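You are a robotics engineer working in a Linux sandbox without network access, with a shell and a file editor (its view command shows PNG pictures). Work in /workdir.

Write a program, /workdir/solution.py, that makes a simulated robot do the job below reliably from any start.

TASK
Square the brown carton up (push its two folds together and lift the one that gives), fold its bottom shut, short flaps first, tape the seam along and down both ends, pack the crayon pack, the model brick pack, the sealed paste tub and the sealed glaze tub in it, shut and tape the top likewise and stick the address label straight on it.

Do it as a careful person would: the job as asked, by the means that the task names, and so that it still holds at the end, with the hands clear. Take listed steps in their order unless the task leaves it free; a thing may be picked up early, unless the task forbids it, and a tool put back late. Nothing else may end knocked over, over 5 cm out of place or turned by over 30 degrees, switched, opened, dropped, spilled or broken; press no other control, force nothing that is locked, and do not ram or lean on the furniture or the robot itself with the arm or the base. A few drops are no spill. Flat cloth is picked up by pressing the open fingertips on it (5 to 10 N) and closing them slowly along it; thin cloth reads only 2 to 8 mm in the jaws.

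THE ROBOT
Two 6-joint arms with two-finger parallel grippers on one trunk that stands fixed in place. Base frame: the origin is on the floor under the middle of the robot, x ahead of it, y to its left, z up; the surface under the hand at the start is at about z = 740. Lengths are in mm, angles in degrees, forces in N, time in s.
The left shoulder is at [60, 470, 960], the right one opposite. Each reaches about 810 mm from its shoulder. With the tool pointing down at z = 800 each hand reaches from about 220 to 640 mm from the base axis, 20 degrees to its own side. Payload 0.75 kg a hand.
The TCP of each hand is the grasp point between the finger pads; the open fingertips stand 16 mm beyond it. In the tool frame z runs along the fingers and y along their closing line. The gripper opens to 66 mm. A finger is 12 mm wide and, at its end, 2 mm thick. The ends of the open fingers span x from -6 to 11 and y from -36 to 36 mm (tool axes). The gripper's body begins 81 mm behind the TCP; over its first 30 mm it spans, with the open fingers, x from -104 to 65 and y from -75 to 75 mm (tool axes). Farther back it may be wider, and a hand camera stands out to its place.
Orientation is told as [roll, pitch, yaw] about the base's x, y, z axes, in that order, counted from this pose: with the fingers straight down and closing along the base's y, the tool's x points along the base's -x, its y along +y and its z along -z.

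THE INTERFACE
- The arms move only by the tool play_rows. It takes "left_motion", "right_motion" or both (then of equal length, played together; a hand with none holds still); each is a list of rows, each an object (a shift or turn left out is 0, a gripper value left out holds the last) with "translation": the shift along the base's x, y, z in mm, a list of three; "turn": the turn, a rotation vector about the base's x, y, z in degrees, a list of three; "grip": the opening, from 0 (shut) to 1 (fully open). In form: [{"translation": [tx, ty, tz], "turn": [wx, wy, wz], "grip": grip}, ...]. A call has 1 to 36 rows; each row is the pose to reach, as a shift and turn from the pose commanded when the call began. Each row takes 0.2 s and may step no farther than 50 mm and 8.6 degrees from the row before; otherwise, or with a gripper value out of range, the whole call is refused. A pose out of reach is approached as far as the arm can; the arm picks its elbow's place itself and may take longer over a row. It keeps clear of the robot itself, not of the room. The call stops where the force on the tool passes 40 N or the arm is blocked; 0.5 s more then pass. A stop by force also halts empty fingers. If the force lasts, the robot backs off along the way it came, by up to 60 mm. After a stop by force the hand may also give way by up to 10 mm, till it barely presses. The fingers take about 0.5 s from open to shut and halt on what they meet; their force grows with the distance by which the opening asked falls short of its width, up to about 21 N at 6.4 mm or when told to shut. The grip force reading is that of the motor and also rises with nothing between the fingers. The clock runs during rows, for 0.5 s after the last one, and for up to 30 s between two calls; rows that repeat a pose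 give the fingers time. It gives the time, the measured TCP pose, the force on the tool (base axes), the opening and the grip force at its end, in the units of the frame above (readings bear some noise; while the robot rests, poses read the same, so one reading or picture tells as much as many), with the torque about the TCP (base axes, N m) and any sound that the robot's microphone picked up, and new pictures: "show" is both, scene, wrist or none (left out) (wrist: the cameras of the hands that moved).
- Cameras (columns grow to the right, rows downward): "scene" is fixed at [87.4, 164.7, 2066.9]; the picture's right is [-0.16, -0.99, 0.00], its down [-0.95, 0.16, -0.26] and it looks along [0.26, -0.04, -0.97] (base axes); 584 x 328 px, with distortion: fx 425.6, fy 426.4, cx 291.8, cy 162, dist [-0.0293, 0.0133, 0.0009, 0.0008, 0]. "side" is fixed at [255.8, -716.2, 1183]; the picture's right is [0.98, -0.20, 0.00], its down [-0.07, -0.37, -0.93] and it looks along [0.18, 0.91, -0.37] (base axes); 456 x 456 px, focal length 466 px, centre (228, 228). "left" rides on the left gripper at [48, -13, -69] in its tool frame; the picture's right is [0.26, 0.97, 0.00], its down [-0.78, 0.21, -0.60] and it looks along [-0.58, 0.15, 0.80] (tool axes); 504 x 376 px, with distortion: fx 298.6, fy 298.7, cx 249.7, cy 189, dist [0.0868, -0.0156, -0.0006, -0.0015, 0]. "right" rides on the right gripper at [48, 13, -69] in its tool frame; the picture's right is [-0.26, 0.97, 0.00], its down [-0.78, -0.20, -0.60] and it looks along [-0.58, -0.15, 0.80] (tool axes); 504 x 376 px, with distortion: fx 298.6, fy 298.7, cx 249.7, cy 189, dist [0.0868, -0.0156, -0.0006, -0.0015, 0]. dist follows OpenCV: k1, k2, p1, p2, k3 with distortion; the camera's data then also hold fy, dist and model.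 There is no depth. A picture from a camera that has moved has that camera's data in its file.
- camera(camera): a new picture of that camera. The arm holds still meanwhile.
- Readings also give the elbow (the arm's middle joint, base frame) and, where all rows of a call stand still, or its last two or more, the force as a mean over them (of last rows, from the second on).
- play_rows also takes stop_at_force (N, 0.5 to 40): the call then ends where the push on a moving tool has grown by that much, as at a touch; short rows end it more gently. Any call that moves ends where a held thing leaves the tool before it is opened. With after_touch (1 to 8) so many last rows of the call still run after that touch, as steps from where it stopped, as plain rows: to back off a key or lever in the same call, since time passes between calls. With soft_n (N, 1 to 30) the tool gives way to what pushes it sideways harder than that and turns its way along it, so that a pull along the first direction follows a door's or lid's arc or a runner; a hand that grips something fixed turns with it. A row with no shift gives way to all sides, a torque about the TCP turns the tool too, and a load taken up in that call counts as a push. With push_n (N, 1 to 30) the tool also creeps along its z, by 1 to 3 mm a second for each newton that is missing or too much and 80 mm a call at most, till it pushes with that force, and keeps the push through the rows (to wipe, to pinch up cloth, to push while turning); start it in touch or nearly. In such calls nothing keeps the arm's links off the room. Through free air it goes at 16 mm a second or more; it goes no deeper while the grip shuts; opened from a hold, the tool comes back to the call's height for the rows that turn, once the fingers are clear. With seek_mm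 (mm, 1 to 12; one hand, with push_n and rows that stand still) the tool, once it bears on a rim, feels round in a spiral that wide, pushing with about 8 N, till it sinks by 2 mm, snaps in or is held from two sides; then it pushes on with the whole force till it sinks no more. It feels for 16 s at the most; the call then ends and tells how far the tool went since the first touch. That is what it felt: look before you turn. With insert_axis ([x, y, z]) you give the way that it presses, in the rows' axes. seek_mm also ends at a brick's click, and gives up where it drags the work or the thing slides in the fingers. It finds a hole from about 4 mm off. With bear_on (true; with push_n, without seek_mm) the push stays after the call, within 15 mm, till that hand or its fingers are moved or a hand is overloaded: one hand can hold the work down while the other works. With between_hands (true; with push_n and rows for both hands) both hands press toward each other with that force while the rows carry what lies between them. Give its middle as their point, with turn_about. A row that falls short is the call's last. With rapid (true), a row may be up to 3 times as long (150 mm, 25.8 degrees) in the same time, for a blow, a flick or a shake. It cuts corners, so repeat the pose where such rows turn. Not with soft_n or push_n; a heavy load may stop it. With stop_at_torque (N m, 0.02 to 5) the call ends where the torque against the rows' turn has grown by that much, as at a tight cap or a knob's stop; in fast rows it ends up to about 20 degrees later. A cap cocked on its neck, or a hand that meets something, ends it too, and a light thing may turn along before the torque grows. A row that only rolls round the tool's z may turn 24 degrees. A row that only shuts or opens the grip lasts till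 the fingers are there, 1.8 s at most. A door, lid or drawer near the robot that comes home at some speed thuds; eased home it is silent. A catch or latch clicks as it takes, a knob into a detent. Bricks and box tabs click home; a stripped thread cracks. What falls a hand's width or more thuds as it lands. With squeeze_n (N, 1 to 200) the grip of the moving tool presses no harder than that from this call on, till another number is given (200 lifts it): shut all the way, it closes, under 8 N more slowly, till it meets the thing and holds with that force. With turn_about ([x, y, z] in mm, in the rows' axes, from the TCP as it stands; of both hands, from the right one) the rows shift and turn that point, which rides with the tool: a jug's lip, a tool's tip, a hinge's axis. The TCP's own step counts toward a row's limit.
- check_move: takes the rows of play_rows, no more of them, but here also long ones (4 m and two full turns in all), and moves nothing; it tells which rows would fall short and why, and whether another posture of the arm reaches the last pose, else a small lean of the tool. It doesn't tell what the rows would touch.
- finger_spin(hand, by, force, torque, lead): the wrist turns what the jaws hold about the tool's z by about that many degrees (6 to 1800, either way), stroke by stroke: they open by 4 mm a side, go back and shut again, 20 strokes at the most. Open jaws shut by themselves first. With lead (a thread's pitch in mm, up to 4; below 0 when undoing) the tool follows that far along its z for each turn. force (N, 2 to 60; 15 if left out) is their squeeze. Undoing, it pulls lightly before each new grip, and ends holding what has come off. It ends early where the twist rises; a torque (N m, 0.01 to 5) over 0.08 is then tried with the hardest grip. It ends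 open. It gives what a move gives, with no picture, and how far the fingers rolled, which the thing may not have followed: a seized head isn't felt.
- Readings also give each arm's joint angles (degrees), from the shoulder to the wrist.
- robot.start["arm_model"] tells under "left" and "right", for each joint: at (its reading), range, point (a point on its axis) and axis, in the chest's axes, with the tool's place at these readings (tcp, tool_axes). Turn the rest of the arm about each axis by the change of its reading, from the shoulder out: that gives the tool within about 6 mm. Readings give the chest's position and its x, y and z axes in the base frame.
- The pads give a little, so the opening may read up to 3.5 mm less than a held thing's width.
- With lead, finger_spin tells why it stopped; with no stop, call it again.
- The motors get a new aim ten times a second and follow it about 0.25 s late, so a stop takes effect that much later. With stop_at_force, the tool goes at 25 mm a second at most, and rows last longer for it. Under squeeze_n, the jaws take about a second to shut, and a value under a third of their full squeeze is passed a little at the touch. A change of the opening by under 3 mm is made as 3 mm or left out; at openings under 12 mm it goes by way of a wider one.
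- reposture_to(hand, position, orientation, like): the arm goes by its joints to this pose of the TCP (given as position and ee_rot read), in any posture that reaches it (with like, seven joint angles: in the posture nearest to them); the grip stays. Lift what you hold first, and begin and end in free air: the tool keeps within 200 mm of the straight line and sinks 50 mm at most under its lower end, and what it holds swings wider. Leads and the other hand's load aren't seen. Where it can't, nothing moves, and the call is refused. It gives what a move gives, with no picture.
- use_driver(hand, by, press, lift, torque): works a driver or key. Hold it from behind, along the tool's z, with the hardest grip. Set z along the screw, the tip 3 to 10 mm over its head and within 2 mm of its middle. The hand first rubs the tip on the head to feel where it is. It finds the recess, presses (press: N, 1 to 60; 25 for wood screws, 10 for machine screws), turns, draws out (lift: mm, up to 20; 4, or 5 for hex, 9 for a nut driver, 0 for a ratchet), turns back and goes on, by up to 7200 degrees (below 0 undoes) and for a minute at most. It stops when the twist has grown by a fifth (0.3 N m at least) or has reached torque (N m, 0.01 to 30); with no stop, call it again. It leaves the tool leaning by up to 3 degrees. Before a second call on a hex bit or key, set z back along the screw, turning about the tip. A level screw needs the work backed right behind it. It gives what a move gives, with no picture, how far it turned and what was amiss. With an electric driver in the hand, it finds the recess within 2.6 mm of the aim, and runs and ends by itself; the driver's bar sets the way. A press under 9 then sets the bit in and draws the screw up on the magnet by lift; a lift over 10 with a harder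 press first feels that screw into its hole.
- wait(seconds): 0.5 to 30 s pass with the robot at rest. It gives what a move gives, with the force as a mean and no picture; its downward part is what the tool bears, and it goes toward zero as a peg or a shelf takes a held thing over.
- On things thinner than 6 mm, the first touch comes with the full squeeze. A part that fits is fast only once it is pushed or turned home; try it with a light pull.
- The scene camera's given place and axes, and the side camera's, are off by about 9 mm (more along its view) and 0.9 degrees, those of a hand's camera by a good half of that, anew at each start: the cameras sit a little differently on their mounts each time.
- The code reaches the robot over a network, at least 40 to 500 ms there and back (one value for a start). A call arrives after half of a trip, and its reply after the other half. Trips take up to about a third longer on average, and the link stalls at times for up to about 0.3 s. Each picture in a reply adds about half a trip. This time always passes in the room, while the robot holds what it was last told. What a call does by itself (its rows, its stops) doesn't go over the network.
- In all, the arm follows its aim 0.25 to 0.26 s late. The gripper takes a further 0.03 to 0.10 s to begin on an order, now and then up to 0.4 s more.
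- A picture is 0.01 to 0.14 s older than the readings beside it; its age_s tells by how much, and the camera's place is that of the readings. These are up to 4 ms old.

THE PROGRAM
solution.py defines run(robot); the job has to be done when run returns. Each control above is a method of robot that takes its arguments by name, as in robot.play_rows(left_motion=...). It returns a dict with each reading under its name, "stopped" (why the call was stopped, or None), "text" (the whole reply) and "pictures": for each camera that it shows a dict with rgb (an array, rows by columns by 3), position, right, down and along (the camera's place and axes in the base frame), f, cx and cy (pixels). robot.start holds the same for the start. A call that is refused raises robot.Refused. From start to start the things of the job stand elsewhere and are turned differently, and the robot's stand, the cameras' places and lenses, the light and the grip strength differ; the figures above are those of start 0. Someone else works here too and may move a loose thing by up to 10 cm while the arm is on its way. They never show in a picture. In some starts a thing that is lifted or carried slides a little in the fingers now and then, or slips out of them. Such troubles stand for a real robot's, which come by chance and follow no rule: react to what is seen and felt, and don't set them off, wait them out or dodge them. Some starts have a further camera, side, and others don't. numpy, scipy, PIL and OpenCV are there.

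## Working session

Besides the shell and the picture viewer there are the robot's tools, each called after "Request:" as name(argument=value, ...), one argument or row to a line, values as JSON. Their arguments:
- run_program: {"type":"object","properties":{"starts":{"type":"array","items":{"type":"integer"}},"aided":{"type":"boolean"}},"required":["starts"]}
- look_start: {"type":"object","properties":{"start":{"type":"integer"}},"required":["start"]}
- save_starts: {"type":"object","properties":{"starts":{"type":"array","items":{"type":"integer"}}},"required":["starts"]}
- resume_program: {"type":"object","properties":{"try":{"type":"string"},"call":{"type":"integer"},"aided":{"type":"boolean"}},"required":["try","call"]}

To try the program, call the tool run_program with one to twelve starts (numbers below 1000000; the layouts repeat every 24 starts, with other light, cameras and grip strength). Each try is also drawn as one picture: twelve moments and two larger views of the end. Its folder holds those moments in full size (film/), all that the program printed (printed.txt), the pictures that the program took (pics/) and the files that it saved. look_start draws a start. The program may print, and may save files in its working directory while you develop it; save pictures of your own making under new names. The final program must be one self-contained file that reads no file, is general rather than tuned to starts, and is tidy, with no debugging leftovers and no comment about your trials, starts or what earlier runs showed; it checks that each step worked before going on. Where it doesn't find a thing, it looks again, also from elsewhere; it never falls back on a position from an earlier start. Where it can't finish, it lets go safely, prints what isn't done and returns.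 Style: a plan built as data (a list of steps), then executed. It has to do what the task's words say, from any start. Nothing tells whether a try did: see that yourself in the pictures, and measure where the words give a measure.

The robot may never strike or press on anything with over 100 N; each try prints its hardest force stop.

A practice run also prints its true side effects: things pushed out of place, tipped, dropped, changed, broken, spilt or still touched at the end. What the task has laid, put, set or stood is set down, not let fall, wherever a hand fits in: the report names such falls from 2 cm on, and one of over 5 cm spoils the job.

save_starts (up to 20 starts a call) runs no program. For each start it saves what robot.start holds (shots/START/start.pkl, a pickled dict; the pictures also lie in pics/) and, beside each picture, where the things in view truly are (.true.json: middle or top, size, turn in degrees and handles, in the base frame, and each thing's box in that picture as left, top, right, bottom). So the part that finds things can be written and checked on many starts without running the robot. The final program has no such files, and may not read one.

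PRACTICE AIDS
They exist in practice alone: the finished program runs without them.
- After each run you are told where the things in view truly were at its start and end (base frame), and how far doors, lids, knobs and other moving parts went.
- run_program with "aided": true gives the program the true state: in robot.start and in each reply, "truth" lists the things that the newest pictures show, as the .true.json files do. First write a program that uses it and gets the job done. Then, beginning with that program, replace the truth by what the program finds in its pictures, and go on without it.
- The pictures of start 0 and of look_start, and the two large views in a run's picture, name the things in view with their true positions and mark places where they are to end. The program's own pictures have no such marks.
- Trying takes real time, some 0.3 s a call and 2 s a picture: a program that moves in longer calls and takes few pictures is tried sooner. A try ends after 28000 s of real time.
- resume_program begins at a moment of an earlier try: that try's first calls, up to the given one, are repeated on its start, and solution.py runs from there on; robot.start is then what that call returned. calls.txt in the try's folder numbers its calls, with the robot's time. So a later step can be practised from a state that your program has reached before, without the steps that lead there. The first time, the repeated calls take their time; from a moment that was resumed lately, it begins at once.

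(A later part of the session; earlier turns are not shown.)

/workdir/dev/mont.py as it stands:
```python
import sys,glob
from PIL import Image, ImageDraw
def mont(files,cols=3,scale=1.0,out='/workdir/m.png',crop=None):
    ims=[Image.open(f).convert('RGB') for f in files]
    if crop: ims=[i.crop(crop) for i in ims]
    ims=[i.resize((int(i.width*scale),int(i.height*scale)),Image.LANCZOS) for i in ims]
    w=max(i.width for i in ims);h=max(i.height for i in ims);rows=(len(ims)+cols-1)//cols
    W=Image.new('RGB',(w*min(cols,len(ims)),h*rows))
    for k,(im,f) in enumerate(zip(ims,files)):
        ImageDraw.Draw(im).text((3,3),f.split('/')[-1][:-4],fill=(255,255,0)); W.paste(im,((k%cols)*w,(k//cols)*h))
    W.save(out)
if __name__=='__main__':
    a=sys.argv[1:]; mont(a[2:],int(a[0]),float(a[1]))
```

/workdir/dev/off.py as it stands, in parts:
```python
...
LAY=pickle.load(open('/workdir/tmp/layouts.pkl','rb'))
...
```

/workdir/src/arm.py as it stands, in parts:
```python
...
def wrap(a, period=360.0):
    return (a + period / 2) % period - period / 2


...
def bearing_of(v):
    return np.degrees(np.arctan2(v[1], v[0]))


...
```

```bash
cd /workdir && cat src/moves.py src/things.py src/world.py
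```

```text
from world import *

# ---------------------------------------------------------------- the manoeuvres, as lists of moves in the frame of what they work on


class Move:
    """Poses, forces and openings for the left and the right hand; None leaves one as it is."""

    def __init__(self, poses, push=(None, None), gaps=(None, None), **how):
        self.poses, self.push, self.gaps, self.how = poses, push, gaps, how


def one(side, pose, push=None, gap=None, **how):
    return Move(*[(None, value) if side > 0 else (value, None) for value in (pose, push, gap)], **how)


def both(pose, push=None, gap=None, right=None, **how):
    """The left hand's move, and the same turned half round for the right hand."""
    return Move((pose, Pose(R=rz(180)) @ (right or pose)), (push, None if push is None else rz(180) @ push), (gap, gap), **how)


def each(left, right):
    """The left hand's part of some moves, together with the right hand's part of others."""
    return [Move((a.poses[0], b.poses[1]), (a.push[0], b.push[1]), a.gaps, **a.how) for a, b in zip(left, right)]


def cos(angle):
    return np.cos(np.radians(angle))


def stride(first, last, most):
    return np.linspace(first, last, int(abs(last - first) / most) + 2)[1:]


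LEFT, RIGHT, NONE, TOP, SQUARE = -1, 1, np.zeros(3), HEIGHT / 2, Carton(Pose())


def on_flap(wall, angle, out, reach):
    return SQUARE.flap(wall, 'top', angle)([0, out, reach])


def into_flap(wall, angle):
    return -SQUARE.flap(wall, 'top', angle).R[:, 1]


def finger_at(place, R, toward, gap, x=2.8):
    """The pose that brings the end of one finger, the one on the side toward, to this place."""
    return tip_at(place, R, x, np.sign(R[:, 1] @ toward) * gap / 2)


def press_flat(height, force=0.0, **how):
    """Frame: on the table under the flat carton's middle, x toward its top flaps."""
    hands = [tip_at([-35, y, z + height], tilt(bearing, 12), 7.7) for y, z, bearing in ((125, 9, -45), (-125, 12.4, 45))]
    return Move(hands, (-force * Z,) * 2, (50, 50), **how)


def crack_moves():
    """Frame: on the table under the middle of the lying front wall. One hand pins that wall's flap, the other lifts the fold."""
    def pin(inward, z, lean=38):
        return finger_at([inward - 126.6, -25, z], tilt(-10, lean, 90), -Z, 5.6)

    def fold(opening, inward, under):
        return finger_at(A([-100, -110, BOARD]) + rx(-opening) @ [0, inward - 146.6, -under], tilt(65, 40, 90), -Z, 71.6)

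    crack = [Move((pin(-8, 90), fold(2, -12, 3.3) + 90 * Z), gaps=(0, 66)),
             Move((pin(-8, 20), fold(2, -12, 3.3) + 15 * Z)),
             Move((pin(-8, 5), fold(2, -10, 7)), speed=25, settle=True),
             one(LEFT, pin(3, 4.5), speed=15), one(LEFT, pin(3, -5), speed=15),
             one(RIGHT, fold(2, 12, 7.5), speed=15)]
    crack += [one(RIGHT, fold(a, 15, 7.5), speed=25) for a in (6, 12, 20, 30)]
    widen = [one(LEFT, pin(3, -5, 46))] + [one(RIGHT, fold(a, 20, 5)) for a in (*range(40, 111, 10), *range(100, 29, -10))]
    leave = [Move((pin(3, 7, 46), fold(30, -15, 12))), Move((pin(-40, 70, 40), fold(30, -30, 12) + [-30, 0, 90]))]
    return crack, widen, leave


def pinch(flap, lean, roll):
    return flap @ Pose([0, 0, FLAP - 15], ry(180 + lean) @ rz(roll))


def hook_moves(carton):
    """World frame. Takes the lying carton by its upper bottom flap, rocking it up on the far ends of its flaps."""
    pivot, axis = Pose(carton.flap('front', 'top')([0, BOARD / 2, FLAP])), carton.pose.R[:, 0]
    grips = {a: pivot @ Pose(R=turn(axis * a)) @ pivot.inv() @ pinch(carton.flap('back', 'bottom'), 33, 0) for a in range(0, 29, 7)}
    path = [Pose(grip.p, grips[28].R) + 15 * (1 - a / 28) * Z for a, grip in grips.items()]
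    moves = [one(RIGHT, path[0] @ Pose([0, 0, -50]), gap=60), one(RIGHT, path[0], speed=50)]
    return moves + [one(RIGHT, pose, gap=gap) for pose, gap in zip(path[1:], (52, 44, 36, 30))] + [one(RIGHT, path[-1], gap=0, hold=4)]


def shear_moves(opening, held):
    """Frame: the middle of the hanging carton, which stays there; held is the right hand's pose on the far wall."""
    def hands(angle, out):
        carton = Carton(Pose(), angle)
        push = tip_at(carton.flap('left', 'top', 3)([0, out, 30]), tilt(180 + .8 * max(0, 70 - angle), 30, 180))
        return push, carton.wall('front') @ held

    start = [Move((hands(opening, 35)[0], None), gaps=(0, None)), Move((hands(opening, 12)[0], None))]
    push = [Move(hands(angle, 4)) for angle in stride(opening, 30, 12)]
    back = [Move(hands(angle, 4 if angle < 90 else 12)) for angle in stride(30, 90, 12)]
    return start + push, back + [Move((hands(90, 45)[0] + 30 * Z, None))]


def carry_moves(carton, goal, wall, lean, roll):
    """World frame."""
    start, end = (pinch(c.flap(wall, 'top'), lean, roll) for c in (carton, carton.at(goal)))
    take = [one(RIGHT, start @ Pose([0, 0, -45]), gap=30), one(RIGHT, start, speed=50, settle=True), one(RIGHT, start, gap=0, hold=4)]
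    bring = [one(RIGHT, start + 3 * Z), one(RIGHT, end + 3 * Z, speed=50), one(RIGHT, end, settle=True)]
    return take + bring + [one(RIGHT, end, gap=30, hold=3), one(RIGHT, end @ Pose([0, 0, -55]))]


def short_moves(start=0.0):
    def at(angle, out=4):
        return tip_at(on_flap('left', angle, out, 60 if angle < 80 else 52), tilt(180, 22, 180))

    moves = [both(at(start, 30), gap=60), both(at(start, 14), settle=True)]
    moves += [both(at(a), 7 * into_flap('left', a), speed=50) for a in stride(start + 5, 115, 20)]
    return moves + [both(at(70), NONE, speed=50), both(at(45, 8)), both(at(40, 8) + 25 * Z)]


def crease_moves():
    """Each hand straddles an end wall and squeezes its flap flat against it, so that the flap stays down afterwards."""
    def at(depth, gap, **how):
        hands = [finger_at(on_flap('left', 0, BOARD / 2, -depth), tilt(180, 24, roll), X, 16) for roll in (-90, 90)]
        return both(hands[0], None, gap, hands[1], **how)

    squeeze = [at(37, gap, hold=2) for gap in (46, 34, 24)] + [at(37, 16, hold=18), at(37, 60, hold=3)]
    return [at(-70, 60), at(-35, 60, settle=True), at(37, 60, speed=30)] + squeeze + [at(-80, 60)]


def on_long_flap(angle, out, reach):
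    return tip_at(on_flap('back', angle, out, reach) + (28 - 41 * cos(angle) ** 2) * X, tilt(180, 38 + 8 * cos(angle), -25 * cos(angle)))


def long_moves(start=0.0):
    moves = [both(on_long_flap(start, 24, 72), gap=0), both(on_long_flap(start, 18, 70), settle=True)]
    moves += [both(on_long_flap(a, 9 * cos(a) + 1, 62 - a / 8), (7 - 2.5 * cos(a)) * into_flap('back', a), speed=40) for a in stride(start, 90, 15)]
    return moves + [both(on_long_flap(92, 1, 50), -11 * Z, hold=20)]


def seam_moves():
    """While the right hand keeps the far flap down, the left one lets go and comes back astride the seam."""
    def astride(angle):
        return finger_at(on_flap('back', angle, BOARD / 2, 42) + 72 * X, tilt(180, 25), Y, 69, 7.7)

    off = [tip_at(on_flap('back', a, 6, 58) + 28 * X, tilt(180, 38)) for a in (65, 40, 20)]
    let_go = [one(LEFT, pose, NONE, speed=50) for pose in off + [off[-1] + [50, 10, 35]]]
    hold = [one(LEFT, astride(25) + 25 * Z, gap=66), one(LEFT, astride(25) + 4 * Z, settle=True)]
    hold += [one(LEFT, astride(a), -3 * k * Z, speed=30) for k, a in enumerate((45, 60, 75, 90), 1)] + [one(LEFT, astride(90), -24 * Z, hold=1)]
    leave = [one(RIGHT, Pose(R=rz(180)) @ on_long_flap(92, 1, 50) + [-40, 0, 40], NONE)]
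    return let_go, hold + leave, [one(LEFT, astride(90) + [10, 0, 40], NONE, speed=40)]


def corner_moves():
    """The left hand holds the carton down beside the gun's lane."""
    def at(z, back=0):
        return tip_at([55, -56, TOP + z], tilt(139, 62), 7.7) @ Pose([0, 0, -back])

    hold = [one(LEFT, at(25, 70), gap=0), one(LEFT, at(12), settle=True), one(LEFT, at(0), -14 * Z, speed=20), one(LEFT, at(0), -26 * Z, hold=1)]
    return hold, [one(LEFT, at(25, 60), NONE, speed=40)]


GUN_GRIP = tip_at([-184.5, 33.5, -24.5], ry(9) @ DOWN @ rz(180))
HANGING_GRIP = Pose(GUN_GRIP.p, ry(-7) @ GUN_GRIP.R)
GUN_BALLS = A([(0, 0, z, 14) for z in (-18, 0, 18)] + [(-14, 22, z, 9) for z in (-20, 0, 20)] + [(-45, 12, 0, 30)]
              + [(*point, 32) for point in ring(30, 0, ROLL, 6)] + [(a, 33.5, 0, 19) for a in (-180, -215, -250, -280)], float)
END, DROP = LENGTH / 2 + 12, -46


def roll(grip, along, z, lean, push=None, steer=0, **how):
    """The roller's middle to a place on the seam's line, with the handle leaning ahead by lean."""
    gun = Pose([along, 0, TOP + z], rx(steer) @ ry(lean) @ np.column_stack([-Z, -X, Y]))
    return one(RIGHT, gun @ grip, push, **how)


def tape_moves(grip):
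    """Its stages: near the first end, up that and to the middle of the top, on and down the second end, and away."""
    near = [roll(grip, -175, 30, -45), roll(grip, -160, 18, -55, settle=True), roll(grip, -END - 14, DROP, -55, settle=True)]
    first = [roll(grip, -END, DROP, -55, force * X, speed=15, hold=2) for force in (0, 3, 5, 7)]
    first += [roll(grip, -END, z, lean, 7 * X, speed=20) for z, lean in ((-37, -57), (-27, -60), (-16, -63), (-6, -66), (2, -68))]
    first += [roll(grip, -LENGTH / 2 - 12 * cos(a), 12 * cos(90 - a), lean, push, speed=15)
              for a, lean, push in ((30, -62, 7 * X), (60, -45, 5 * X), (90, -25, 3 * X - 6 * Z))]
    top = [roll(grip, along, 12, lean, X - force * Z, speed=25) for along, lean, force in
           ((-108, -5, 12), (-98, 1, 17), (-70, 1, 18), (-30, 8, 20), (20, 10, 20), (60, 12, 20), (92, 16, 18), (108, 30, 10))]
    first, second = first + top[:3], top[3:]
    second += [roll(grip, END, 9, 38, X - 3 * Z, speed=15), roll(grip, END + 8, -1, 48, NONE, speed=20), roll(grip, END + 6, -8, 78)]
    second += [roll(grip, END, -8, 78, -force * X, speed=15, hold=1) for force in (3, 7)]
    second += [roll(grip, END, z, lean, -7 * X, steer, speed=20, spin=12) for z, lean, steer in ((-20, 78, 2), (-34, 77, 4), (DROP, 76, 6))]
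    cut = [roll(grip, END + 2, DROP, lean, -3 * X, max(0, lean - 50) / 4, speed=20, spin=10) for lean in (60, 50, 44, 38, 32, 26)]
    away = [roll(grip, END + 25, DROP + 5, 30, NONE, speed=30), roll(grip, END + 25, 30, 30), roll(grip, 0, 80, 0)]
    return near, first, second, cut, away


def tumble_moves(carton, goal, hold):
    """World frame. Both hands clamp the end walls at hold and give the carton a quarter turn about its long axis."""
    up = unit((carton.pose.R[2] + goal.R[2]) * [0, 1, 1])

    def clamp(pose, out=0, force=0, **how):
        hands = []
        for end in (1, -1):
            R = axes(-end * X * cos(9) - up * cos(81), np.cross(up, X))
            hands.append(pose @ tip_at([end * (LENGTH / 2 + out), *hold], R @ rz(180 * (R[:, 0] @ up > 0)), 7.7))
        return Move(hands, (-force * pose.R[:, 0], force * pose.R[:, 0]), (50, 50), **how)

    middle = Pose([0, *hold])
    poses = [(carton.pose @ middle).toward(goal @ middle, share) @ middle.inv() for share in np.linspace(0, 1, 7)]
    poses = [pose + max(0, TABLE + 11 - carton.at(pose).corners[:, 2].min()) * Z for pose in poses]
    moves = [clamp(carton.pose, 25), clamp(carton.pose, 3, settle=True), clamp(carton.pose, 0, 7, speed=20)]
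    return moves + [clamp(pose, 0, 7) for pose in poses] + [clamp(goal + -Z, 0, 7, speed=25), clamp(goal, 25, speed=30)]


def spread_moves(start, peak):
    def at(angle, inward=0, reach=62):
        return tip_at(on_flap('back', angle, -4.5 - inward, reach) + 15 * X, tilt(180, 30))

    moves = [both(at(start, 12, 100), gap=0), both(at(start, 12), settle=True)]
    moves += [both(at(a), -6 * into_flap('back', a), speed=40) for a in np.linspace(start, peak, 9)[1:]]
    eased = at(max(peak, -65), 14) if peak < -65 else at(start, 12)
    return moves + [both(at(peak), hold=15), both(eased, NONE, speed=40), both(eased + 80 * Z)]


def raise_moves(start, peak):
    def at(angle, out=0, up=0):
        R = tilt(180, 30)
        return finger_at(on_flap('back', angle, BOARD / 2, FLAP) + [20 + max(angle, 0) / 4, out, up] + 12 * R[:, 2], R, Y, 44)

    moves = [both(at(start, 9, 45), gap=44), both(at(start, 9), settle=True), both(at(start), speed=20)]
    moves += [both(at(a), -6 * Y, speed=40) for a in np.linspace(start, peak, 8)[1:]]
    return moves + [both(at(peak - 35), NONE, speed=40), both(at(peak - 35, 0, 50))]


def peel_moves():
    """Frame: the label's middle on its feeder, x toward the feeder's back."""
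    def at(inward, z=0, tip=75):
        return tip_at([inward - 57, 0, z], tilt(0, tip, 90))

    reach = [one(LEFT, at(-45, 70), gap=30), one(LEFT, at(-30, 3)), one(LEFT, at(-8), settle=True), one(LEFT, at(17), speed=25, settle=True), one(LEFT, at(17), gap=0, hold=4)]
    return reach, [one(LEFT, at(0, 6), speed=15), one(LEFT, at(-30, 15), speed=20), one(LEFT, at(-100, 60), speed=40), one(LEFT, at(-100, 150, 65), speed=40)]


LABEL_BALLS = A([(x, y, z, 12) for x in (-26, 2, 30) for y, z in ((0, 30), (5, 60), (14, 90), (22, 105))], float)
LABEL_SIDE = 34


def label_moves():
    """The left hand lays the label along the near flap; the right one pins its free end, then presses it on all over."""
    def laying(along, z):
        return tip_at([along, LABEL_SIDE, TOP + z], tilt(180, 65, 90))

    def dab(along, z, push=None, **how):
        return one(RIGHT, tip_at([along, LABEL_SIDE, TOP + z], tilt(0, 22), 7.7), push, **how)

    lay = [one(LEFT, laying(18, 110)), one(LEFT, laying(18, 85), settle=True)]
    lay += [one(LEFT, laying(*at), speed=25) for at in ((18, 62), (26, 45), (36, 25), (40, 10), (40, 4))]
    pin = [dab(-42, 50, gap=40), dab(-42, 10, settle=True), dab(-42, 0, speed=15), dab(-42, 0, -8 * Z, hold=2)]
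    pin += [one(LEFT, laying(40, 7), gap=8, hold=3), one(LEFT, laying(62, 8), speed=15), one(LEFT, laying(110, 12), speed=30), one(LEFT, laying(170, 60))]
    press = [dab(-42, 12, NONE, speed=30)]
    for along in (-21, 0, 22, 46):
        press += [dab(along, 8), dab(along, 0, -8 * Z, speed=15, hold=2), dab(along, 12, NONE, speed=30)]
    return lay, pin, press + [dab(20, 80)]
from sight import *

# ---------------------------------------------------------------- the rigid things, as convex parts of one tint each

CELL = 3.0
GRID = np.stack(np.meshgrid(np.arange(120, 860, CELL), np.arange(-680, 620, CELL), [0], indexing='ij'), -1)[:, :, 0]


def cuboid(size, middle=(0, 0, 0)):
    return CORNERS * size + middle


def drum(radius, low, high, middle=(0, 0)):
    return np.vstack([ring(radius, z, middle) for z in (low, high)])


class Body:
    def __init__(self, level, period, bulk, *parts, prints=()):
        """level: its origin's usual height; period: the turn after which it looks the same; bulk: blocks that fill it."""
        self.level, self.period, self.bulk, self.parts, self.prints = level, period, bulk, parts, prints
        self.size, self.middle = bulk[0].size, np.mean([points.mean(0) for _, points in parts], 0)

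    def blocks(self, pose):
        return [Block(pose @ block.pose, block.size) for block in self.bulk]

    def spot(self, view, near=None, within=1e4, rest=None):
        """The pose at which its colours match the picture best, and how well, up to 1."""
        rest = rest or Pose([0, 0, self.level])
        patches = [(tint, rest(points)) for tint, points in self.parts + self.prints]
        half = int(max(np.linalg.norm(points[:, :2], axis=1).max() for _, points in patches) / CELL) + 6
        seen = {}
        for tint, points in patches:
            grid = GRID + [0, 0, points[:, 2].max()]
            seen[tint] = np.float32(np.where(view.shows(grid), view.sample(view.tinted(tint), view.project(grid)), .3))
        allowed = True if near is None else np.linalg.norm(GRID[..., :2] - near[:2], axis=2) < within
        found = []
        for yaw in np.arange(0, self.period, 8):
            plan = np.zeros((2 * half + 1,) * 2, np.uint8)
            for tint, points in patches:
                corners = np.int32(np.rint((points @ rz(yaw).T)[:, 1::-1] / CELL * 16 + half * 16))
                cv2.fillConvexPoly(plan, cv2.convexHull(corners), list(seen).index(tint) + 1, shift=4)
            score = 1
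            for k, level in enumerate(seen.values()):
                own = np.float32(plan == k + 1)
                beside = cv2.dilate(own, np.ones((11, 11))) - cv2.dilate(own, np.ones((3, 3)))
                match = cv2.filter2D(level, -1, own / own.sum() - beside / beside.sum(), borderType=cv2.BORDER_CONSTANT)
                score *= np.maximum(match, 0) ** (1 / len(seen))
            score = score * allowed
            found.append((score.max(), score.argmax(), yaw))
        score, cell, yaw = max(found)
        return Pose(GRID.reshape(-1, 3)[cell], rz(yaw)) @ rest, score

    def fit(self, views, pose, spread, move=nudged, screens=()):
        """The pose at which its outlines lie on the pictures' edges, and the fit."""
        x = np.zeros(len(spread))
        for search in (True, False):
            now = move(pose, x)
            pieces = [(view.edges(tint), now.inv()(outline(view, now(points)))) for view in views for tint, points in self.parts]
            lines = np.vstack([piece for _, piece in pieces])
            owner = np.repeat(range(len(pieces)), [len(piece) for _, piece in pieces])
            sights = [(edges, owner == k) for k, (edges, _) in enumerate(pieces)]
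            fit = Fit(sights, lambda x: (move(pose, x)(lines), list(screens)), spread, search, x)
            x = fit.x
        return move(pose, x), fit


def pack(tint, size, label):
    top = size[2] / 2 * Z
    return Body(TRAY + top[2], 180, [Block(Pose(), size)], (tint, cuboid(size)), (tint, cuboid([*size[:2], 0], top)),
                prints=(('white', cuboid([*label, 0], top)),))


def tub(tint, width, height):
    return Body(TRAY + height / 2, 1, [Block(Pose(), [width, width, height])], (tint, drum(width / 2, height / 2 - 9, height / 2)))


TRAY, ROLL = TABLE + 8, (-105.5, 60.5)
GUN_BULK = [Block(Pose([-229, 33.5, -6]), [130, 22, 46]), Block(Pose([-30, 12, 0]), [84, 52, 58]), Block(Pose([-130, 30, -26]), [110, 70, 6])]
GUN_BULK += [Block(Pose([*ROLL, 0], rz(a)), [104, 42, 58]) for a in (0, 45, 90, 135)]
ITEMS = {'crayon pack': pack('red', [100, 46, 20], [76, 28]), 'model brick pack': pack('yellow', [72, 46, 34], [54, 28]),
         'paste tub': tub('blue', 52, 40), 'glaze tub': tub('green', 42, 38)}
THINGS = {**ITEMS,
          'tape gun': Body(TABLE + 29, 360, GUN_BULK, ('orange', drum(53.5, -24, 24, ROLL)), ('red', ring(37, 24, ROLL)),
                           ('red', cuboid([130, 21, 34], [-229, 33.5, 0]))),
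          'label': Body(TABLE + 75, 360, [Block(Pose([26, 0, -37.5]), [118, 120, 75])],
                        ('black', cuboid([110, 120, 70], [30, 0, -36])), ('white', cuboid([114, 76, 0])))}
GUN_HEAD = Body(0, 360, GUN_BULK, ('orange', drum(53.5, -24, 24, ROLL)), ('orange', drum(12.3, -24, 24)))
from things import *

# ---------------------------------------------------------------- keeping clear

FINGER = A([(14.5, -.5, 6, 1.6, 1.5), (11, -1.2, 6.3, 2.6, 2.3), (6, -2.3, 6.6, 4, 3.2), (0, -3.5, 7, 5.5, 4.2), (-9, -5.3, 7.5, 7.8, 5.5),
            (-20, -7.5, 8.3, 10.5, 7), (-33, -8, 9, 13, 10), (-49, -9, 9, 15, 13), (-67, -10, 10, 16, 15)])
BODY = A([(0, y, -96, 17) for y in range(-60, 61, 20)] + [(50, y, -82, 18) for y in (-8, 8)]
         + [(35, 0, -108, 22), (-45, 0, -112, 27), (-82, 0, -112, 28), (0, 0, -125, 36), (0, 0, -160, 36), (0, 0, -200, 42)], float)


def finger_balls(gap):
    return A([(x, side * (gap / 2 + y), z, r) for z, *xs, y, r in FINGER for x in xs for side in (-1, 1)])


def balls(arm, q, gap, fingers=True, load=True):
    """The arm, its hand and what that holds, as balls: middles and radii."""
    tool, elbow, wrist, joints = arm.chain(q + arm.error[:6])
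    hand = np.vstack([BODY] + [finger_balls(gap)] * fingers + [arm.carried] * load)
    bend = arm.shoulder + turn(joints[1] * -11.3) @ (elbow - arm.shoulder) * .95
    links = [elbow + (wrist - elbow) * k / 6 for k in range(6)] + [bend + (arm.shoulder - bend) * k / 5 for k in range(4)]
    return arm.base(arm.error)(np.vstack([tool(hand[:, :3]), links])), np.r_[hand[:, 3], [36] * len(links)]


class Space:
    """What one arm has to keep clear of."""

    def __init__(self, arm, blocks, other=None, gap=None):
        self.arm, self.gap = arm, arm.gap if gap is None else gap
        self.middles = A([b.pose.p for b in blocks])
        self.axes = A([b.pose.R for b in blocks])
        self.halves = A([b.size / 2 for b in blocks])
        self.other = other

    def to_blocks(self, points):
        over = np.abs((points - self.middles[:, None]) @ self.axes) - self.halves[:, None]
        return np.linalg.norm(np.maximum(over, 0), axis=2) + np.minimum(over.max(2), 0)

    def distances(self, q, fingers=True):
        points, radii = balls(self.arm, q, self.gap, fingers)
        found = (self.to_blocks(points) - radii).min(1)
        if self.other is None:
            return found
        return np.r_[found, (np.linalg.norm(points[:, None] - self.other[0], axis=2) - self.other[1] - radii[:, None]).min()]

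    def clearance(self, q, fingers=True):
        return self.distances(q, fingers).min()

    def clearance_of(self, pose, gap):
        """That of the fingers alone, at this pose of the hand."""
        fingers = finger_balls(gap)
        return (self.to_blocks(pose(fingers[:, :3])) - fingers[:, 3]).min()

    def free(self, a, b, need):
        """Whether the straight way in joint space keeps the clearance that need asks for."""
        reach = np.abs(b - a) @ [12, 12, 9, 4, 4.5, 2]
        done = 0.0
        while done < 1:
            q = a + (b - a) * done
            spare = self.clearance(q) - need(q)
            if spare < 0:
                return False
            done += max(spare, 6) / max(reach, 1)
        return True

    def route(self, start, goal, margin=25):
        """Joint angles to pass through, found by growing a tree from either end."""
        weight = A([3, 3, 2, .7, 1, .5])
        ends = [(q, self.clearance(q) - 1.5, self.arm.fk(q).p) for q in (start, goal)]

        def need(q):
            p = self.arm.fk(q).p
            return min([margin] + [c + .12 * np.linalg.norm(p - at) for _, c, at in ends])

        if self.free(start, goal, need):
            return [goal]
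        chance = np.random.default_rng(0)
        trees = [[(start, None)], [(goal, None)]]
        for i in range(1500):
            aim = np.clip(start + (goal - start) * chance.random() + chance.normal(size=6) * (15 + i / 8) * A([.6, .6, .6, 1, 1, 1]), *(LIMITS + [4, -4]).T)
            tips = []
            for tree in trees:
                near = min(tree, key=lambda node: np.linalg.norm((node[0] - aim) * weight))
                for share in (1, .4, .15):
                    q = near[0] + (aim - near[0]) * share
                    if self.free(near[0], q, need):
                        tree.append((q, near))
                        tips += tree[-1:] if share == 1 else []
                        break
            if len(tips) == 2:
                way = branch(tips[0])[::-1] + branch(tips[1])[1:]
                short = [0]
                while short[-1] < len(way) - 1:
                    short.append(next(k for k in range(len(way) - 1, short[-1], -1) if k == short[-1] + 1 or self.free(way[short[-1]], way[k], need)))
                return [way[k] for k in short[1:]]
        raise Unreachable(f'no free way for the {self.arm.name} arm')


def branch(node):
    return [node[0]] + branch(node[1]) if node else []
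```

```bash
cd /workdir && cat dev/harness.py dev/sol.sh dev/dry.py dev/sv.py dev/cv.py dev/off.py dev/lg.sh; python3 dev/sv.py 087 3 1 1098 1101 1226
```

```text
"""logging wrapper for production classes"""
import sys,os,pickle,time,traceback; sys.path[:0]=['/workdir/src','/workdir/dev']
import viz; from viz import *
from plan import *
LOG=open('log.txt','a',buffering=1)
TRACE=[None]
def fmt(w):
    if isinstance(w,(float,np.floating)): return '%.2f'%w if abs(w)<10 else '%.1f'%w
    return str(w)
def say(*w): print(*map(fmt,w),file=LOG)
class Counted:
    def __init__(s,robot,n=0): s.robot,s.n,s.start,s.Refused=robot,n,robot.start,robot.Refused
    def __getattr__(s,k):
        f=getattr(s.robot,k)
        def g(*a,**kw):
            try: r=f(*a,**kw)
            except s.Refused as e: say('    REFUSED',k,e); raise
            s.n+=1
            if r.get('stopped'): say('    STOP',s.n,r['stopped'][:150])
            for l in r['text'].splitlines():
                if l.startswith('heard') and not TRACE[0]: say('    ',s.n,l[:80])
            return r
        return g
def like(t,c):
    """truth carton t, named like c"""
    best=None
    for k in(t,t.turned_over()):
        sw={'front':'back','back':'front','left':'right','right':'left'}
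        for m in(k,Carton(k.pose@Pose(R=rz(180)),k.opening,{(sw[w],e):a for (w,e),a in k.flaps.items()})):
            d=m.pose.apart(c.pose)[1]
            if best is None or d<best[0]: best=(d,m)
    return best[1]
class Dev(Job):
    def __init__(s,robot):
        s.tr={}; s.now={}; s.shots=0; s.G=None; s.tc=None; s.recent={}; super().__init__(Counted(robot))
    def play(s,tracks,*a,**k):
        g={m:m.goal for m in tracks}; super().play(tracks,*a,**k)
        with open('track.txt','a') as f:
            for m in tracks: print(s.robot.n,int(m.side),int(bool(m.holds)),*np.r_[m.goal,m.q-m.goal,m.drift,m.trim,m.sag(m.goal,m.force),m.goal-g[m],m.force].round(3),file=f)
    def note(s,*w): say('   ',*w)
    def read(s,r):
        super().read(r)
    def picture(s,c):
        r=s.robot.camera(camera=c); s.read(r) if 'left_position' in r else 0
        s.now={t['name']:t for t in r.get('truth') or []}; s.tr.update(s.now); s.recent.update(s.now); s.shots+=1; return r['pictures'][c]
    def keep(s,v,c):
        v.id='%04d%s'%(s.robot.n,c[0]); v.truth=s.now
        pickle.dump(dict(rgb=cv2.imencode('.png',v.rgb)[1],hidden=np.packbits(v.hidden),pose=v.pose,f=v.f,centre=v.centre,truth=s.now,carton=s.carton,G=s.G,places=s.places,grip=getattr(s,'grip_on_gun',None),L=(s.L.pose,s.L.gap),R=(s.R.pose,s.R.gap)),open('v%s.pkl'%v.id,'wb')); return v
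    def view(s,arm): return s.keep(super().view(arm),arm.name)
    def overview(s): return s.keep(super().overview(),'scene')
    def true(s,c):
        t=true_carton(s.recent,s.tc)
        if t is None or s.G is None: return None
        s.tc=t; return like(t.at(s.G@t.pose),c)
    def camera_error(s,v,sp):
        e=super().camera_error(v,sp); say('    camera',e.p,turn_of(e.R)); return e
    def calibrate(s):
        super().calibrate(); t=true_carton(s.now)
        if t: t=flat_carton(*t.pose.p[:2],bearing_of(t.pose.R[:,2])); s.G=s.carton.pose@t.pose.inv(); say('    gauge',offset_of(s.carton.pose,t.pose))
        for a in s.arms: say('   ',a.name,a.error,a.mount.p)
    def carton_views(s,aside):
        s.recent={}; s.views=super().carton_views(aside); return s.views
    def judge(s,c,fit):
        t=s.true(c); ok=super().judge(c,fit); T=lambda k:A([k.flaps[w,'top'] for w in WALLS]).round()
        say('    carton',s.views[0].id,c.pose.p.round(),'%.0f'%bearing_of(c.pose.R[:,0]),'open %.0f'%c.opening,T(c),'share %.2f/%d'%(fit.share,fit.found),'' if ok else 'BAD',*(['err',offset_of(c.pose,t.pose),'%.0f'%(c.opening-t.opening),T(t)] if t else []))
        return ok
    def thing(s,tag,n,P):
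        t=s.tr.get(NAMES[n]); e=offset_of(P,s.G@true_pose(n,t))[[0,1,3,2]] if t and s.G else ''
        if t and s.G: e[3]=wrap(e[3],THINGS[n].period)
        say('   ',tag,n,s.robot.n,P.p.round(),'err',e); return P
    def find(s,n): return s.thing('find',n,super().find(n))
    def confirm(s,n,arm): return s.thing('confirm',n,super().confirm(n,arm))
    def gun_grip(s,guess):
        g,f=super().gun_grip(guess); t=s.tr.get('red tape gun'); P=s.R.pose@g.inv()
        say('    grip',s.robot.n,'pitch %.1f'%turn_of(g.R@(DOWN@rz(180)).T)[1],g.p-GUN_GRIP.p,'share %.2f/%d'%(f.share,f.found),*(['err',(P([-141.5,50.5,0])-s.G(t['centre']))@s.carton.pose.R,(P([-235.5,33.5,0])-s.G(t['handles'][0]))@s.carton.pose.R] if t and s.G else [])); return g,f
    def perform(s,frame,moves):
        if not TRACE[0]: return super().perform(frame,moves)
        for m in moves:
            super().perform(frame,[m]); snd=s.sounds; s.recent={}; v=s.overview() if TRACE[0]!='side' else None
            for c in TRACE[1:]:
                if c=='side': cv2.imwrite('side%04d.png'%s.robot.n,s.picture('side')['rgb'][:,:,::-1])
                else: s.view(s.L if c=='left' else s.R)
            t=s.true(s.carton); F=s.carton.pose; s.sounds=snd
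            hands=['%s%s%s g%.0f'%(a.name[0],str(F.inv()(a.target([2.8,0,16])).round()).replace('.',''),str(((a.pose([2.8,0,16])-a.target([2.8,0,16]))@F.R).round()).replace('.',''),a.gap) for k,a in enumerate(s.arms) if m.poses[k]]
            g=s.recent.get('red tape gun')
            if g and t and s.R.holds:
                T=(s.G.inv()@t.pose).inv(); c,h=T(g['centre']),T(g['handles'][0]); d=c-h; le=np.degrees(np.arctan2(-d[0],-d[2]))-10.25; st=np.degrees(np.arcsin(d[1]/95.5))
                Rg=ry(le)@np.column_stack([-Z,-X,Y]); ro=c+Rg@[141.5,-50.5,0]+[0,d[1]*1.4,-TOP]; W=F.inv()@s.R.target@s.grip_on_gun.inv(); M=F.inv()@s.R.pose@s.grip_on_gun.inv(); lean=lambda P:np.degrees(np.arctan2(-P.R[0,0],-P.R[2,0]))
                hands=['want',(W.p-TOP*Z).round(),'%.0f'%lean(W),'read',(M.p-TOP*Z).round(),'%.0f'%lean(M),'true',ro.round(),'%.0f st%.0f g%.1f'%(le,st,s.R.gap),snd[6:]]
            say('     .',s.robot.n,*hands,*(['c',F.inv()(t.pose.p).round(),turn_of(F.R.T@t.pose.R).round(),'%.0f'%t.opening,A([t.flaps[w,'top'] for w in WALLS]).round()] if t else []))
STEPS=[st for _,steps in PLAN for st in steps]
def drive(robot,state=None,last=99,trace=(),cams=()):
    if state:
        b=pickle.load(open(state,'rb')); n=b.robot; b.robot=Counted(robot,n); b.read(robot.start); b.room={**ROOM,'leaflet':b.room['leaflet']}; d=Dev(robot); b.__dict__={**d.__dict__,**b.__dict__}; [setattr(a,'__dict__',{**e.__dict__,**a.__dict__}) for a,e in zip(b.arms,d.arms)]
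    else: b=Dev(robot); b.next=0
    while b.next<min(len(STEPS),last+1):
        name,*args=STEPS[b.next]; t0=time.time(); say(b.next,name,*args,'@%d'%b.robot.n)
        TRACE[:]=[b.next in trace,*cams]
        try: getattr(b,name)(*args)
        except Exception as e:
            say('FAILED @%d'%b.robot.n,repr(e)[:200],*['%s:%d'%(f.name,f.lineno) for f in traceback.extract_tb(e.__traceback__)[1:]]); b.overview(); return b
        b.next+=1; r,b.robot,b.views,b.reply=b.robot,b.robot.n,None,None; pickle.dump(b,open('s%02d_%d.pkl'%(b.next,r.n),'wb')); b.robot=r
    return b
#!/bin/bash
# sol.sh last [state-run next]
cd /workdir; ST=None
if [ -n "$2" ]; then F=$(ls runs/$2/s$(printf %02d $3)_*.pkl | tail -1); ST="'/workdir/$F'"; echo $F; fi
cat > solution.py <<EE
import sys; sys.path.insert(0,'/workdir/dev')
from harness import *
def run(robot): drive(robot,$ST,$1,[$4],'$5'.split())
EE
"""dry run on a layout: a perfect robot, no pictures"""
import sys; sys.path.insert(0,'/workdir/dev')
from off import *
import off,plan,traceback
class Rb:
    class Refused(Exception): pass
    def wait(s,**k): pass
class Dry(Job):
    def play(s,tracks,grips=None,hold=0,forces=None,**k):
        for a,t in tracks.items():
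            a.goal=a.q=t[-1]
            if forces and a in forces: a.force=forces[a]
            if grips and a in grips: a.gap=max(grips[a],s.width) if grips[a]==0 else grips[a]
        for a,t in tracks.items():
            sp=Space(a,s.obstacles(),balls(s.other(a),s.other(a).goal,s.other(a).gap)); d=sp.distances(t[-1],False); 
            if d.min()<s.worst[0]: s.worst=(d.min(),a.name[0]+str([f.lineno for f in traceback.extract_stack() if f.filename.endswith('job.py')][0]),(list(ROOM)+[n for n,b in s.things.items() for _ in b]+['arm'])[d.argmin()])
        s.calls+=1; s.sounds=''
    def sync(s,a,q): a.goal=a.q=q
    def pause(s,t): pass
    def view(s,a): pass
    def overview(s): pass
    def calibrate(s): pass
    def note(s,*a): pass
    def tape_cover(s,v,st): return [1]*len(st)
    def survey(s): s.push_leaflet_back()
    def find(s,n):
        P=s.places[n]; s.look(s.nearer(P.p),P(THINGS[n].middle),rise=50,distance=280); s.width={'tape gun':19,'label':0}.get(n,THINGS[n].size[1]-2); return P
    def confirm(s,n,a): return s.places[n]
    def see_carton(s,*a,**k): s.carton_views(0); s.width=0; return s.carton
    def fit_carton(s,v,g,*a):
        class F: found=g.opening; shown=0; share=1
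        return g,F
    def gun_grip(s,g):
        class F: share=1
        return g,F
off.Job=Dry
if __name__=='__main__':
  import job as J,traceback
  ch=J.choose
  def choose(*a,**k):
    r=ch(*a,**k); notes.append('%s %.0f'%(r[0].round(),r[1])); return r
  J.choose=choose
  for s in map(int,sys.argv[1:]):
    b=off.job(s); b.robot=Rb(); b.calls=0; b.width=0; t0=time.time(); notes=[]
    if any(n not in b.places for n in THINGS): print(s,'incomplete'); continue
    for name,*args in [st for _,steps in plan.PLAN for st in steps]:
        b.worst=(99,); 
        try: getattr(b,name)(*args)
        except Exception as e: notes.append('FAILED %s %r %s'%(name,e,['%s:%d'%(f.name,f.lineno) for f in traceback.extract_tb(e.__traceback__)[1:]])); break
        if b.worst[0]<4 and not(b.worst[2]=='table' and name in('pack','put_gun_back')): notes.append('%s:%.0f %s %s'%(name,b.worst[0],b.worst[1],b.worst[2]))
    print(s,'%.0fs %d'%(time.time()-t0,b.calls),' | '.join(dict.fromkeys(notes)),flush=True)
"""sv.py run cols scale ids... : show saved views"""
import sys; sys.path.insert(0,'/workdir/dev')
from viz import *
import eyes
D=sorted(glob.glob('/workdir/runs/%s*'%sys.argv[1]))[0] if '_' not in sys.argv[1] else '/workdir/runs/'+sys.argv[1]
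T=[]
for i in sys.argv[4:]:
  for f in sorted(glob.glob(D+'/v*%s*.pkl'%i.rjust(4,'0'))):
    v=load(f); im=v.rgb[:,:,::-1].copy(); im=np.ascontiguousarray(im[::-1,::-1]) if v.id[-1]!='s' else im; cv2.putText(im,v.id,(4,14),0,.5,(0,255,255),1); T.append(im)
sheet(T,int(sys.argv[2]),float(sys.argv[3]))
import sys; sys.path.insert(0,'/workdir/dev')
from viz import *
from job import *
from harness import like
class F: start=pickle.load(open('/workdir/shots/22/start.pkl','rb'))
B=Job(F)
def views(run,*ids): return [load(glob.glob('/workdir/runs/%s*/v%s*.pkl'%(run,i))[0]) for i in ids]
def truth(V):
    now={}
    for v in V: now.update(v.truth)
    t=true_carton(now); return like(t.at(V[0].d['G']@t.pose),V[0].carton)
def show(V,c,cols=3,k=1,scale=1): sheet([draw(v.edges('card'),*c.shape(),text=v.id,flip=v.id[-1]!='s',k=k) for v in V],cols,scale)
"""offline job on a layout"""
import sys; sys.path.insert(0,'/workdir/dev')
from viz import *
from job import *
LAY=pickle.load(open('/workdir/tmp/layouts.pkl','rb'))
FIX={1:(467,-354,0),5:(504,-345,12),8:(421,-406,5),16:(460,-303,10),17:(457,-385,0),18:(502,-379,5),20:(570,-390,0),23:(457,-385,0),19:(532,-407,-10)}
def job(s):
    class F: start=pickle.load(open(f'/workdir/shots/{s}/start.pkl','rb'))
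    b=Job(F); l=LAY[s]; b.things={}
    for n,P in l['things'].items(): b.know(n,P)
    if s in FIX: x,y,a=FIX[s]; b.know('tape gun',Pose([x,y,769],rz(a))@Pose([105.5,-60.5,0]))
    if l['board']['centre'][0]: b.things['tray']=[Block(Pose(l['board']['centre'],rz(l['board']['yaw'])),[200,170,8])]
    b.carton=l['carton']
    for a in b.arms: a.goal=a.q=a.ik(tip_at([290,-430*a.side,1030],tilt(0,10)))
    return b
#!/bin/bash
D=$(ls -d /workdir/runs/${1:-}*start*|sort -V|tail -1); sed 's/\. /  /g; s/\.\]/]/g; s/  */ /g; s/\[ /[/g; s/-0 /0 /g' $D/log.txt | cut -c1-${W:-170} | tail -${N:-200}
```

View /workdir/m.png

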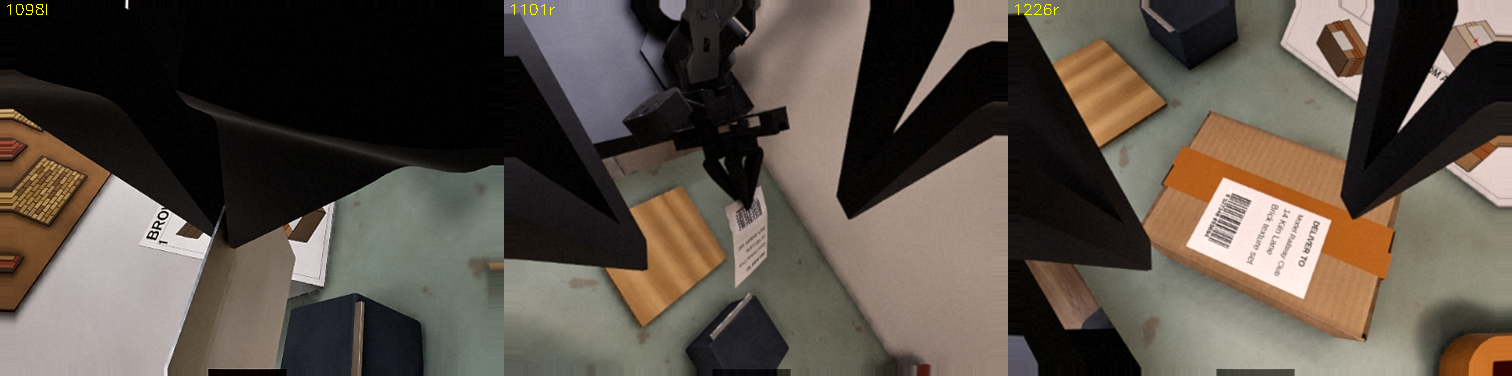

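```bash
cd /workdir && (OMP_NUM_THREADS=1 python3 dev/dry.py 0 1 2 3 4 5 6 7 8 9 10 11 > tmp/dry_a.txt 2>&1 &  OMP_NUM_THREADS=1 python3 dev/dry.py 12 13 14 15 16 17 18 19 20 21 22 23 > tmp/dry_b.txt 2>&1; wait); cat tmp/dry_a.txt tmp/dry_b.txt | sed 's/\. /  /g; s/\.\]/]/g; s/  */ /g; s/\[ /[/g' | cut -c1-420
```

```text
0 29s 608 [472 14 0] 6 | [424 -46] 12 | [412 -126 114] 6 | [354 8 95] 6 | stand_long_flaps:-3 l221 arm | [412 -127 114] 6
1 31s 603 [473 -32 -0] 7 | [473 -32 0] 7 | [424 -46] 12 | [411 -134 113] 7 | [363 -2 95] 6 | stand_long_flaps:-3 l221 arm | [412 -127 114] 6
2 27s 602 [494 -49 -1] 9 | [493 -49 -1] 9 | [424 -46] 12 | [411 -134 113] 7 | [354 8 95] 8 | stand_long_flaps:-3 l221 arm | [412 -127 114] 6
3 25s 602 [500 -33 0] 9 | [432 -52] 12 | [411 -134 113] 7 | [345 -6 96] 9 | stand_long_flaps:-3 l221 arm | [412 -127 114] 6
4 27s 589 [488 -51 -1] 9 | [437 -62] 11 | [411 -134 113] 7 | [345 -6 96] 8 | stand_long_flaps:-3 l221 arm | [412 -127 114] 6
5 29s 604 [472 -54 0] 2 | [424 -46] 12 | [411 -134 113] 7 | [365 -2 95] 5 | stand_long_flaps:-3 l221 arm | [412 -127 114] 6 | peel_label:3 l433 bench
6 29s 602 [482 -28 0] 9 | [424 -46] 12 | [411 -134 113] 7 | [365 -0 94] 6 | stand_long_flaps:-3 l221 arm | [412 -127 114] 6
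7 27s 603 [483 8 -1] 9 | [483 8 0] 9 | [424 -46] 12 | [411 -134 113] 7 | [365 -0 94] 6 | stand_long_flaps:-3 l221 arm | [412 -127 114] 6
8 28s 603 [481 -27 -1] 9 | [482 -27 -1] 9 | [424 -46] 12 | [411 -134 113] 7 | [363 -2 95] 5 | stand_long_flaps:-3 l221 arm | [412 -127 114] 6
9 27s 603 [486 -9 7] 8 | [485 -9 5] 7 | [437 -62] 11 | [411 -134 113] 7 | [363 -8 97] 2 | stand_long_flaps:-3 l221 arm | [412 -127 114] 6
10 17s 319 [492 -5 -2] 9 | [496 -1 -2] 9 | [429 -49] 12 | [411 -134 113] 7 | [365 -2 95] 4 | FAILED pack Failed('there is no room to pack the crayon pack') ['pack:391']
11 34s 605 [483 -29 -1] 9 | [483 -29 0] 9 | [424 -46] 12 | [411 -134 113] 7 | [365 -2 95] 5 | stand_long_flaps:-3 l221 arm | [412 -127 114] 6
12 30s 603 [477 -10 -2] 7 | [480 -4 -5] 9 | [424 -46] 12 | [411 -134 113] 7 | [365 -0 94] 6 | stand_long_flaps:-3 l221 arm | [412 -127 114] 6
13 30s 603 [483 -26 -1] 9 | [483 -26 0] 9 | [424 -46] 12 | [411 -134 113] 7 | [350 -6 95] 7 | stand_long_flaps:-3 l221 arm | [412 -127 114] 6 | peel_label:2 l433 bench
14 31s 605 [482 -30 -1] 9 | [482 -29 -1] 9 | [424 -46] 12 | [411 -134 113] 7 | [350 -6 95] 7 | stand_long_flaps:-3 l221 arm | [412 -127 114] 6
15 27s 601 [482 -29 -1] 9 | [482 -29 0] 9 | [427 -56] 11 | [411 -134 113] 7 | [363 -2 95] 6 | stand_long_flaps:-3 l221 arm | [412 -127 114] 6
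16 26s 607 [483 38 -1] 9 | [483 38 0] 9 | [424 -46] 12 | [409 -123 114] 6 | [354 8 95] 6 | stand_long_flaps:-3 l221 arm | [412 -127 114] 6
17 27s 604 [483 -11 -1] 9 | [483 -11 0] 9 | [424 -46] 12 | [411 -134 113] 7 | [366 -1 90] 5 | stand_long_flaps:-3 l221 arm | [412 -127 114] 6
18 27s 602 [483 -25 -1] 9 | [483 -25 0] 9 | [424 -46] 12 | [411 -134 113] 7 | [354 8 95] 10 | stand_long_flaps:-3 l221 arm | [412 -127 114] 6
19 26s 586 [479 -51 -3] 8 | [424 -46] 12 | [411 -134 113] 7 | [354 8 95] 10 | stand_long_flaps:-3 l221 arm | [412 -127 114] 6
20 31s 603 [483 -43 0] 9 | [424 -46] 12 | [411 -134 113] 7 | [365 -2 95] 5 | stand_long_flaps:-3 l221 arm | [412 -127 114] 6
21 27s 602 [482 -35 0] 9 | [424 -46] 12 | [411 -134 113] 7 | [354 8 95] 11 | stand_long_flaps:-3 l221 arm | [412 -127 114] 6
22 29s 602 [483 -11 -1] 9 | [483 -11 0] 9 | [424 -46] 12 | [411 -134 113] 7 | [363 -2 95] 6 | stand_long_flaps:-3 l221 arm | [412 -127 114] 6
23 28s 603 [483 -11 -1] 9 | [483 -11 0] 9 | [424 -46] 12 | [411 -134 113] 7 | [363 -2 95] 6 | stand_long_flaps:-3 l221 arm | [412 -127 114] 6
```

```bash
cd /workdir && python3 - <<'E' 2>&1 | sed 's/\. /  /g; s/\.\]/]/g; s/  */ /g; s/\[ /[/g'
import sys; sys.path.insert(0,'/workdir/dev')
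from off import *
for s in range(24):
    l=LAY[s]; b=l['board']
    print(s,'tray',np.round(b['centre'][:2]),round(b['yaw']),*[n[:2]+str(P.p[:2].round())+('%.0f'%wrap(bearing_of(P.R[:,0]),180) if 'pack' in n else '') for n,P in l['things'].items() if n in ITEMS],'lab',l['things']['label'].p[:2].round())
E
python3 dev/mont.py 2 1 shots/10/pics/*scene.png shots/9/pics/*scene.png
```

```text
0 tray [361 288] -97 cr[321 333]83 mo[400 233]83 pa[412 342] gl[308 225] lab [533 363]
1 tray [355 343] -98 cr[316 389]82 mo[393 288]82 pa[408 397] gl[302 282] lab [521 242]
2 tray [471 260] -98 cr[432 306]82 mo[509 204]82 pa[524 313] gl[417 199] lab [633 278]
3 tray [448 232] -92 cr[404 273]88 mo[491 180]88 pa[494 290] gl[400 165] lab [628 316]
4 tray [448 224] -95 cr[407 268]85 mo[489 171]85 pa[498 280] gl[397 161] lab [612 302]
5 tray [345 252] -91 cr[301 293]89 mo[390 202]89 pa[391 312] gl[299 185] lab [498 278]
6 tray [381 236] 91 cr[426 197]-89 mo[335 286]-89 pa[336 176] gl[425 305] lab [570 243]
7 tray [374 246] -93 cr[331 288]87 mo[416 194]87 pa[422 304] gl[326 180] lab [577 250]
8 tray [0 0] 0 cr[298 351]87 mo[384 257]87 pa[389 367] gl[293 244] lab [499 320]
9 tray [429 223] 102 cr[482 194]-78 mo[374 262]-78 pa[398 155] gl[458 299] lab [599 303]
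10 tray [462 218] 0 cr[422 173]0 mo[512 263]0 pa[402 263] gl[530 173] lab [624 297]
11 tray [343 267] -107 cr[312 319]73 mo[371 206]73 pa[403 312] gl[280 216] lab [523 280]
12 tray [362 235] -92 cr[318 276]88 mo[405 183]88 pa[408 293] gl[315 168] lab [575 241]
13 tray [344 232] -89 cr[298 271]-89 mo[389 183]-89 pa[388 293] gl[300 163] lab [494 231]
14 tray [334 339] -101 cr[298 387]79 mo[368 281]79 pa[390 388] gl[277 281] lab [497 281]
15 tray [425 233] -99 cr[387 280]81 mo[462 177]81 pa[479 285] gl[370 174] lab [614 288]
16 tray [344 306] -87 cr[297 344]-87 mo[391 258]-87 pa[386 368] gl[302 236] lab [517 331]
17 tray [397 307] 89 cr[441 266]89 mo[353 358]89 pa[351 248] gl[443 374] lab [529 245]
18 tray [0 0] 0 cr[382 264]67 mo[334 382]67 pa[291 281] gl[424 363] lab [529 230]
19 tray [447 248] -84 cr[398 283]-84 mo[497 203]-84 pa[485 312] gl[409 176] lab [626 292]
20 tray [453 257] 168 cr[502 293]-12 mo[395 223]-12 pa[503 201] gl[396 315] lab [629 245]
21 tray [469 257] -87 cr[422 294]-87 mo[517 210]-87 pa[510 319] gl[428 186] lab [632 270]
22 tray [350 250] -90 cr[305 290]-90 mo[395 200]-90 pa[395 310] gl[305 182] lab [529 245]
23 tray [350 250] -90 cr[305 290]-90 mo[395 200]-90 pa[395 310] gl[305 182] lab [529 245]
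```

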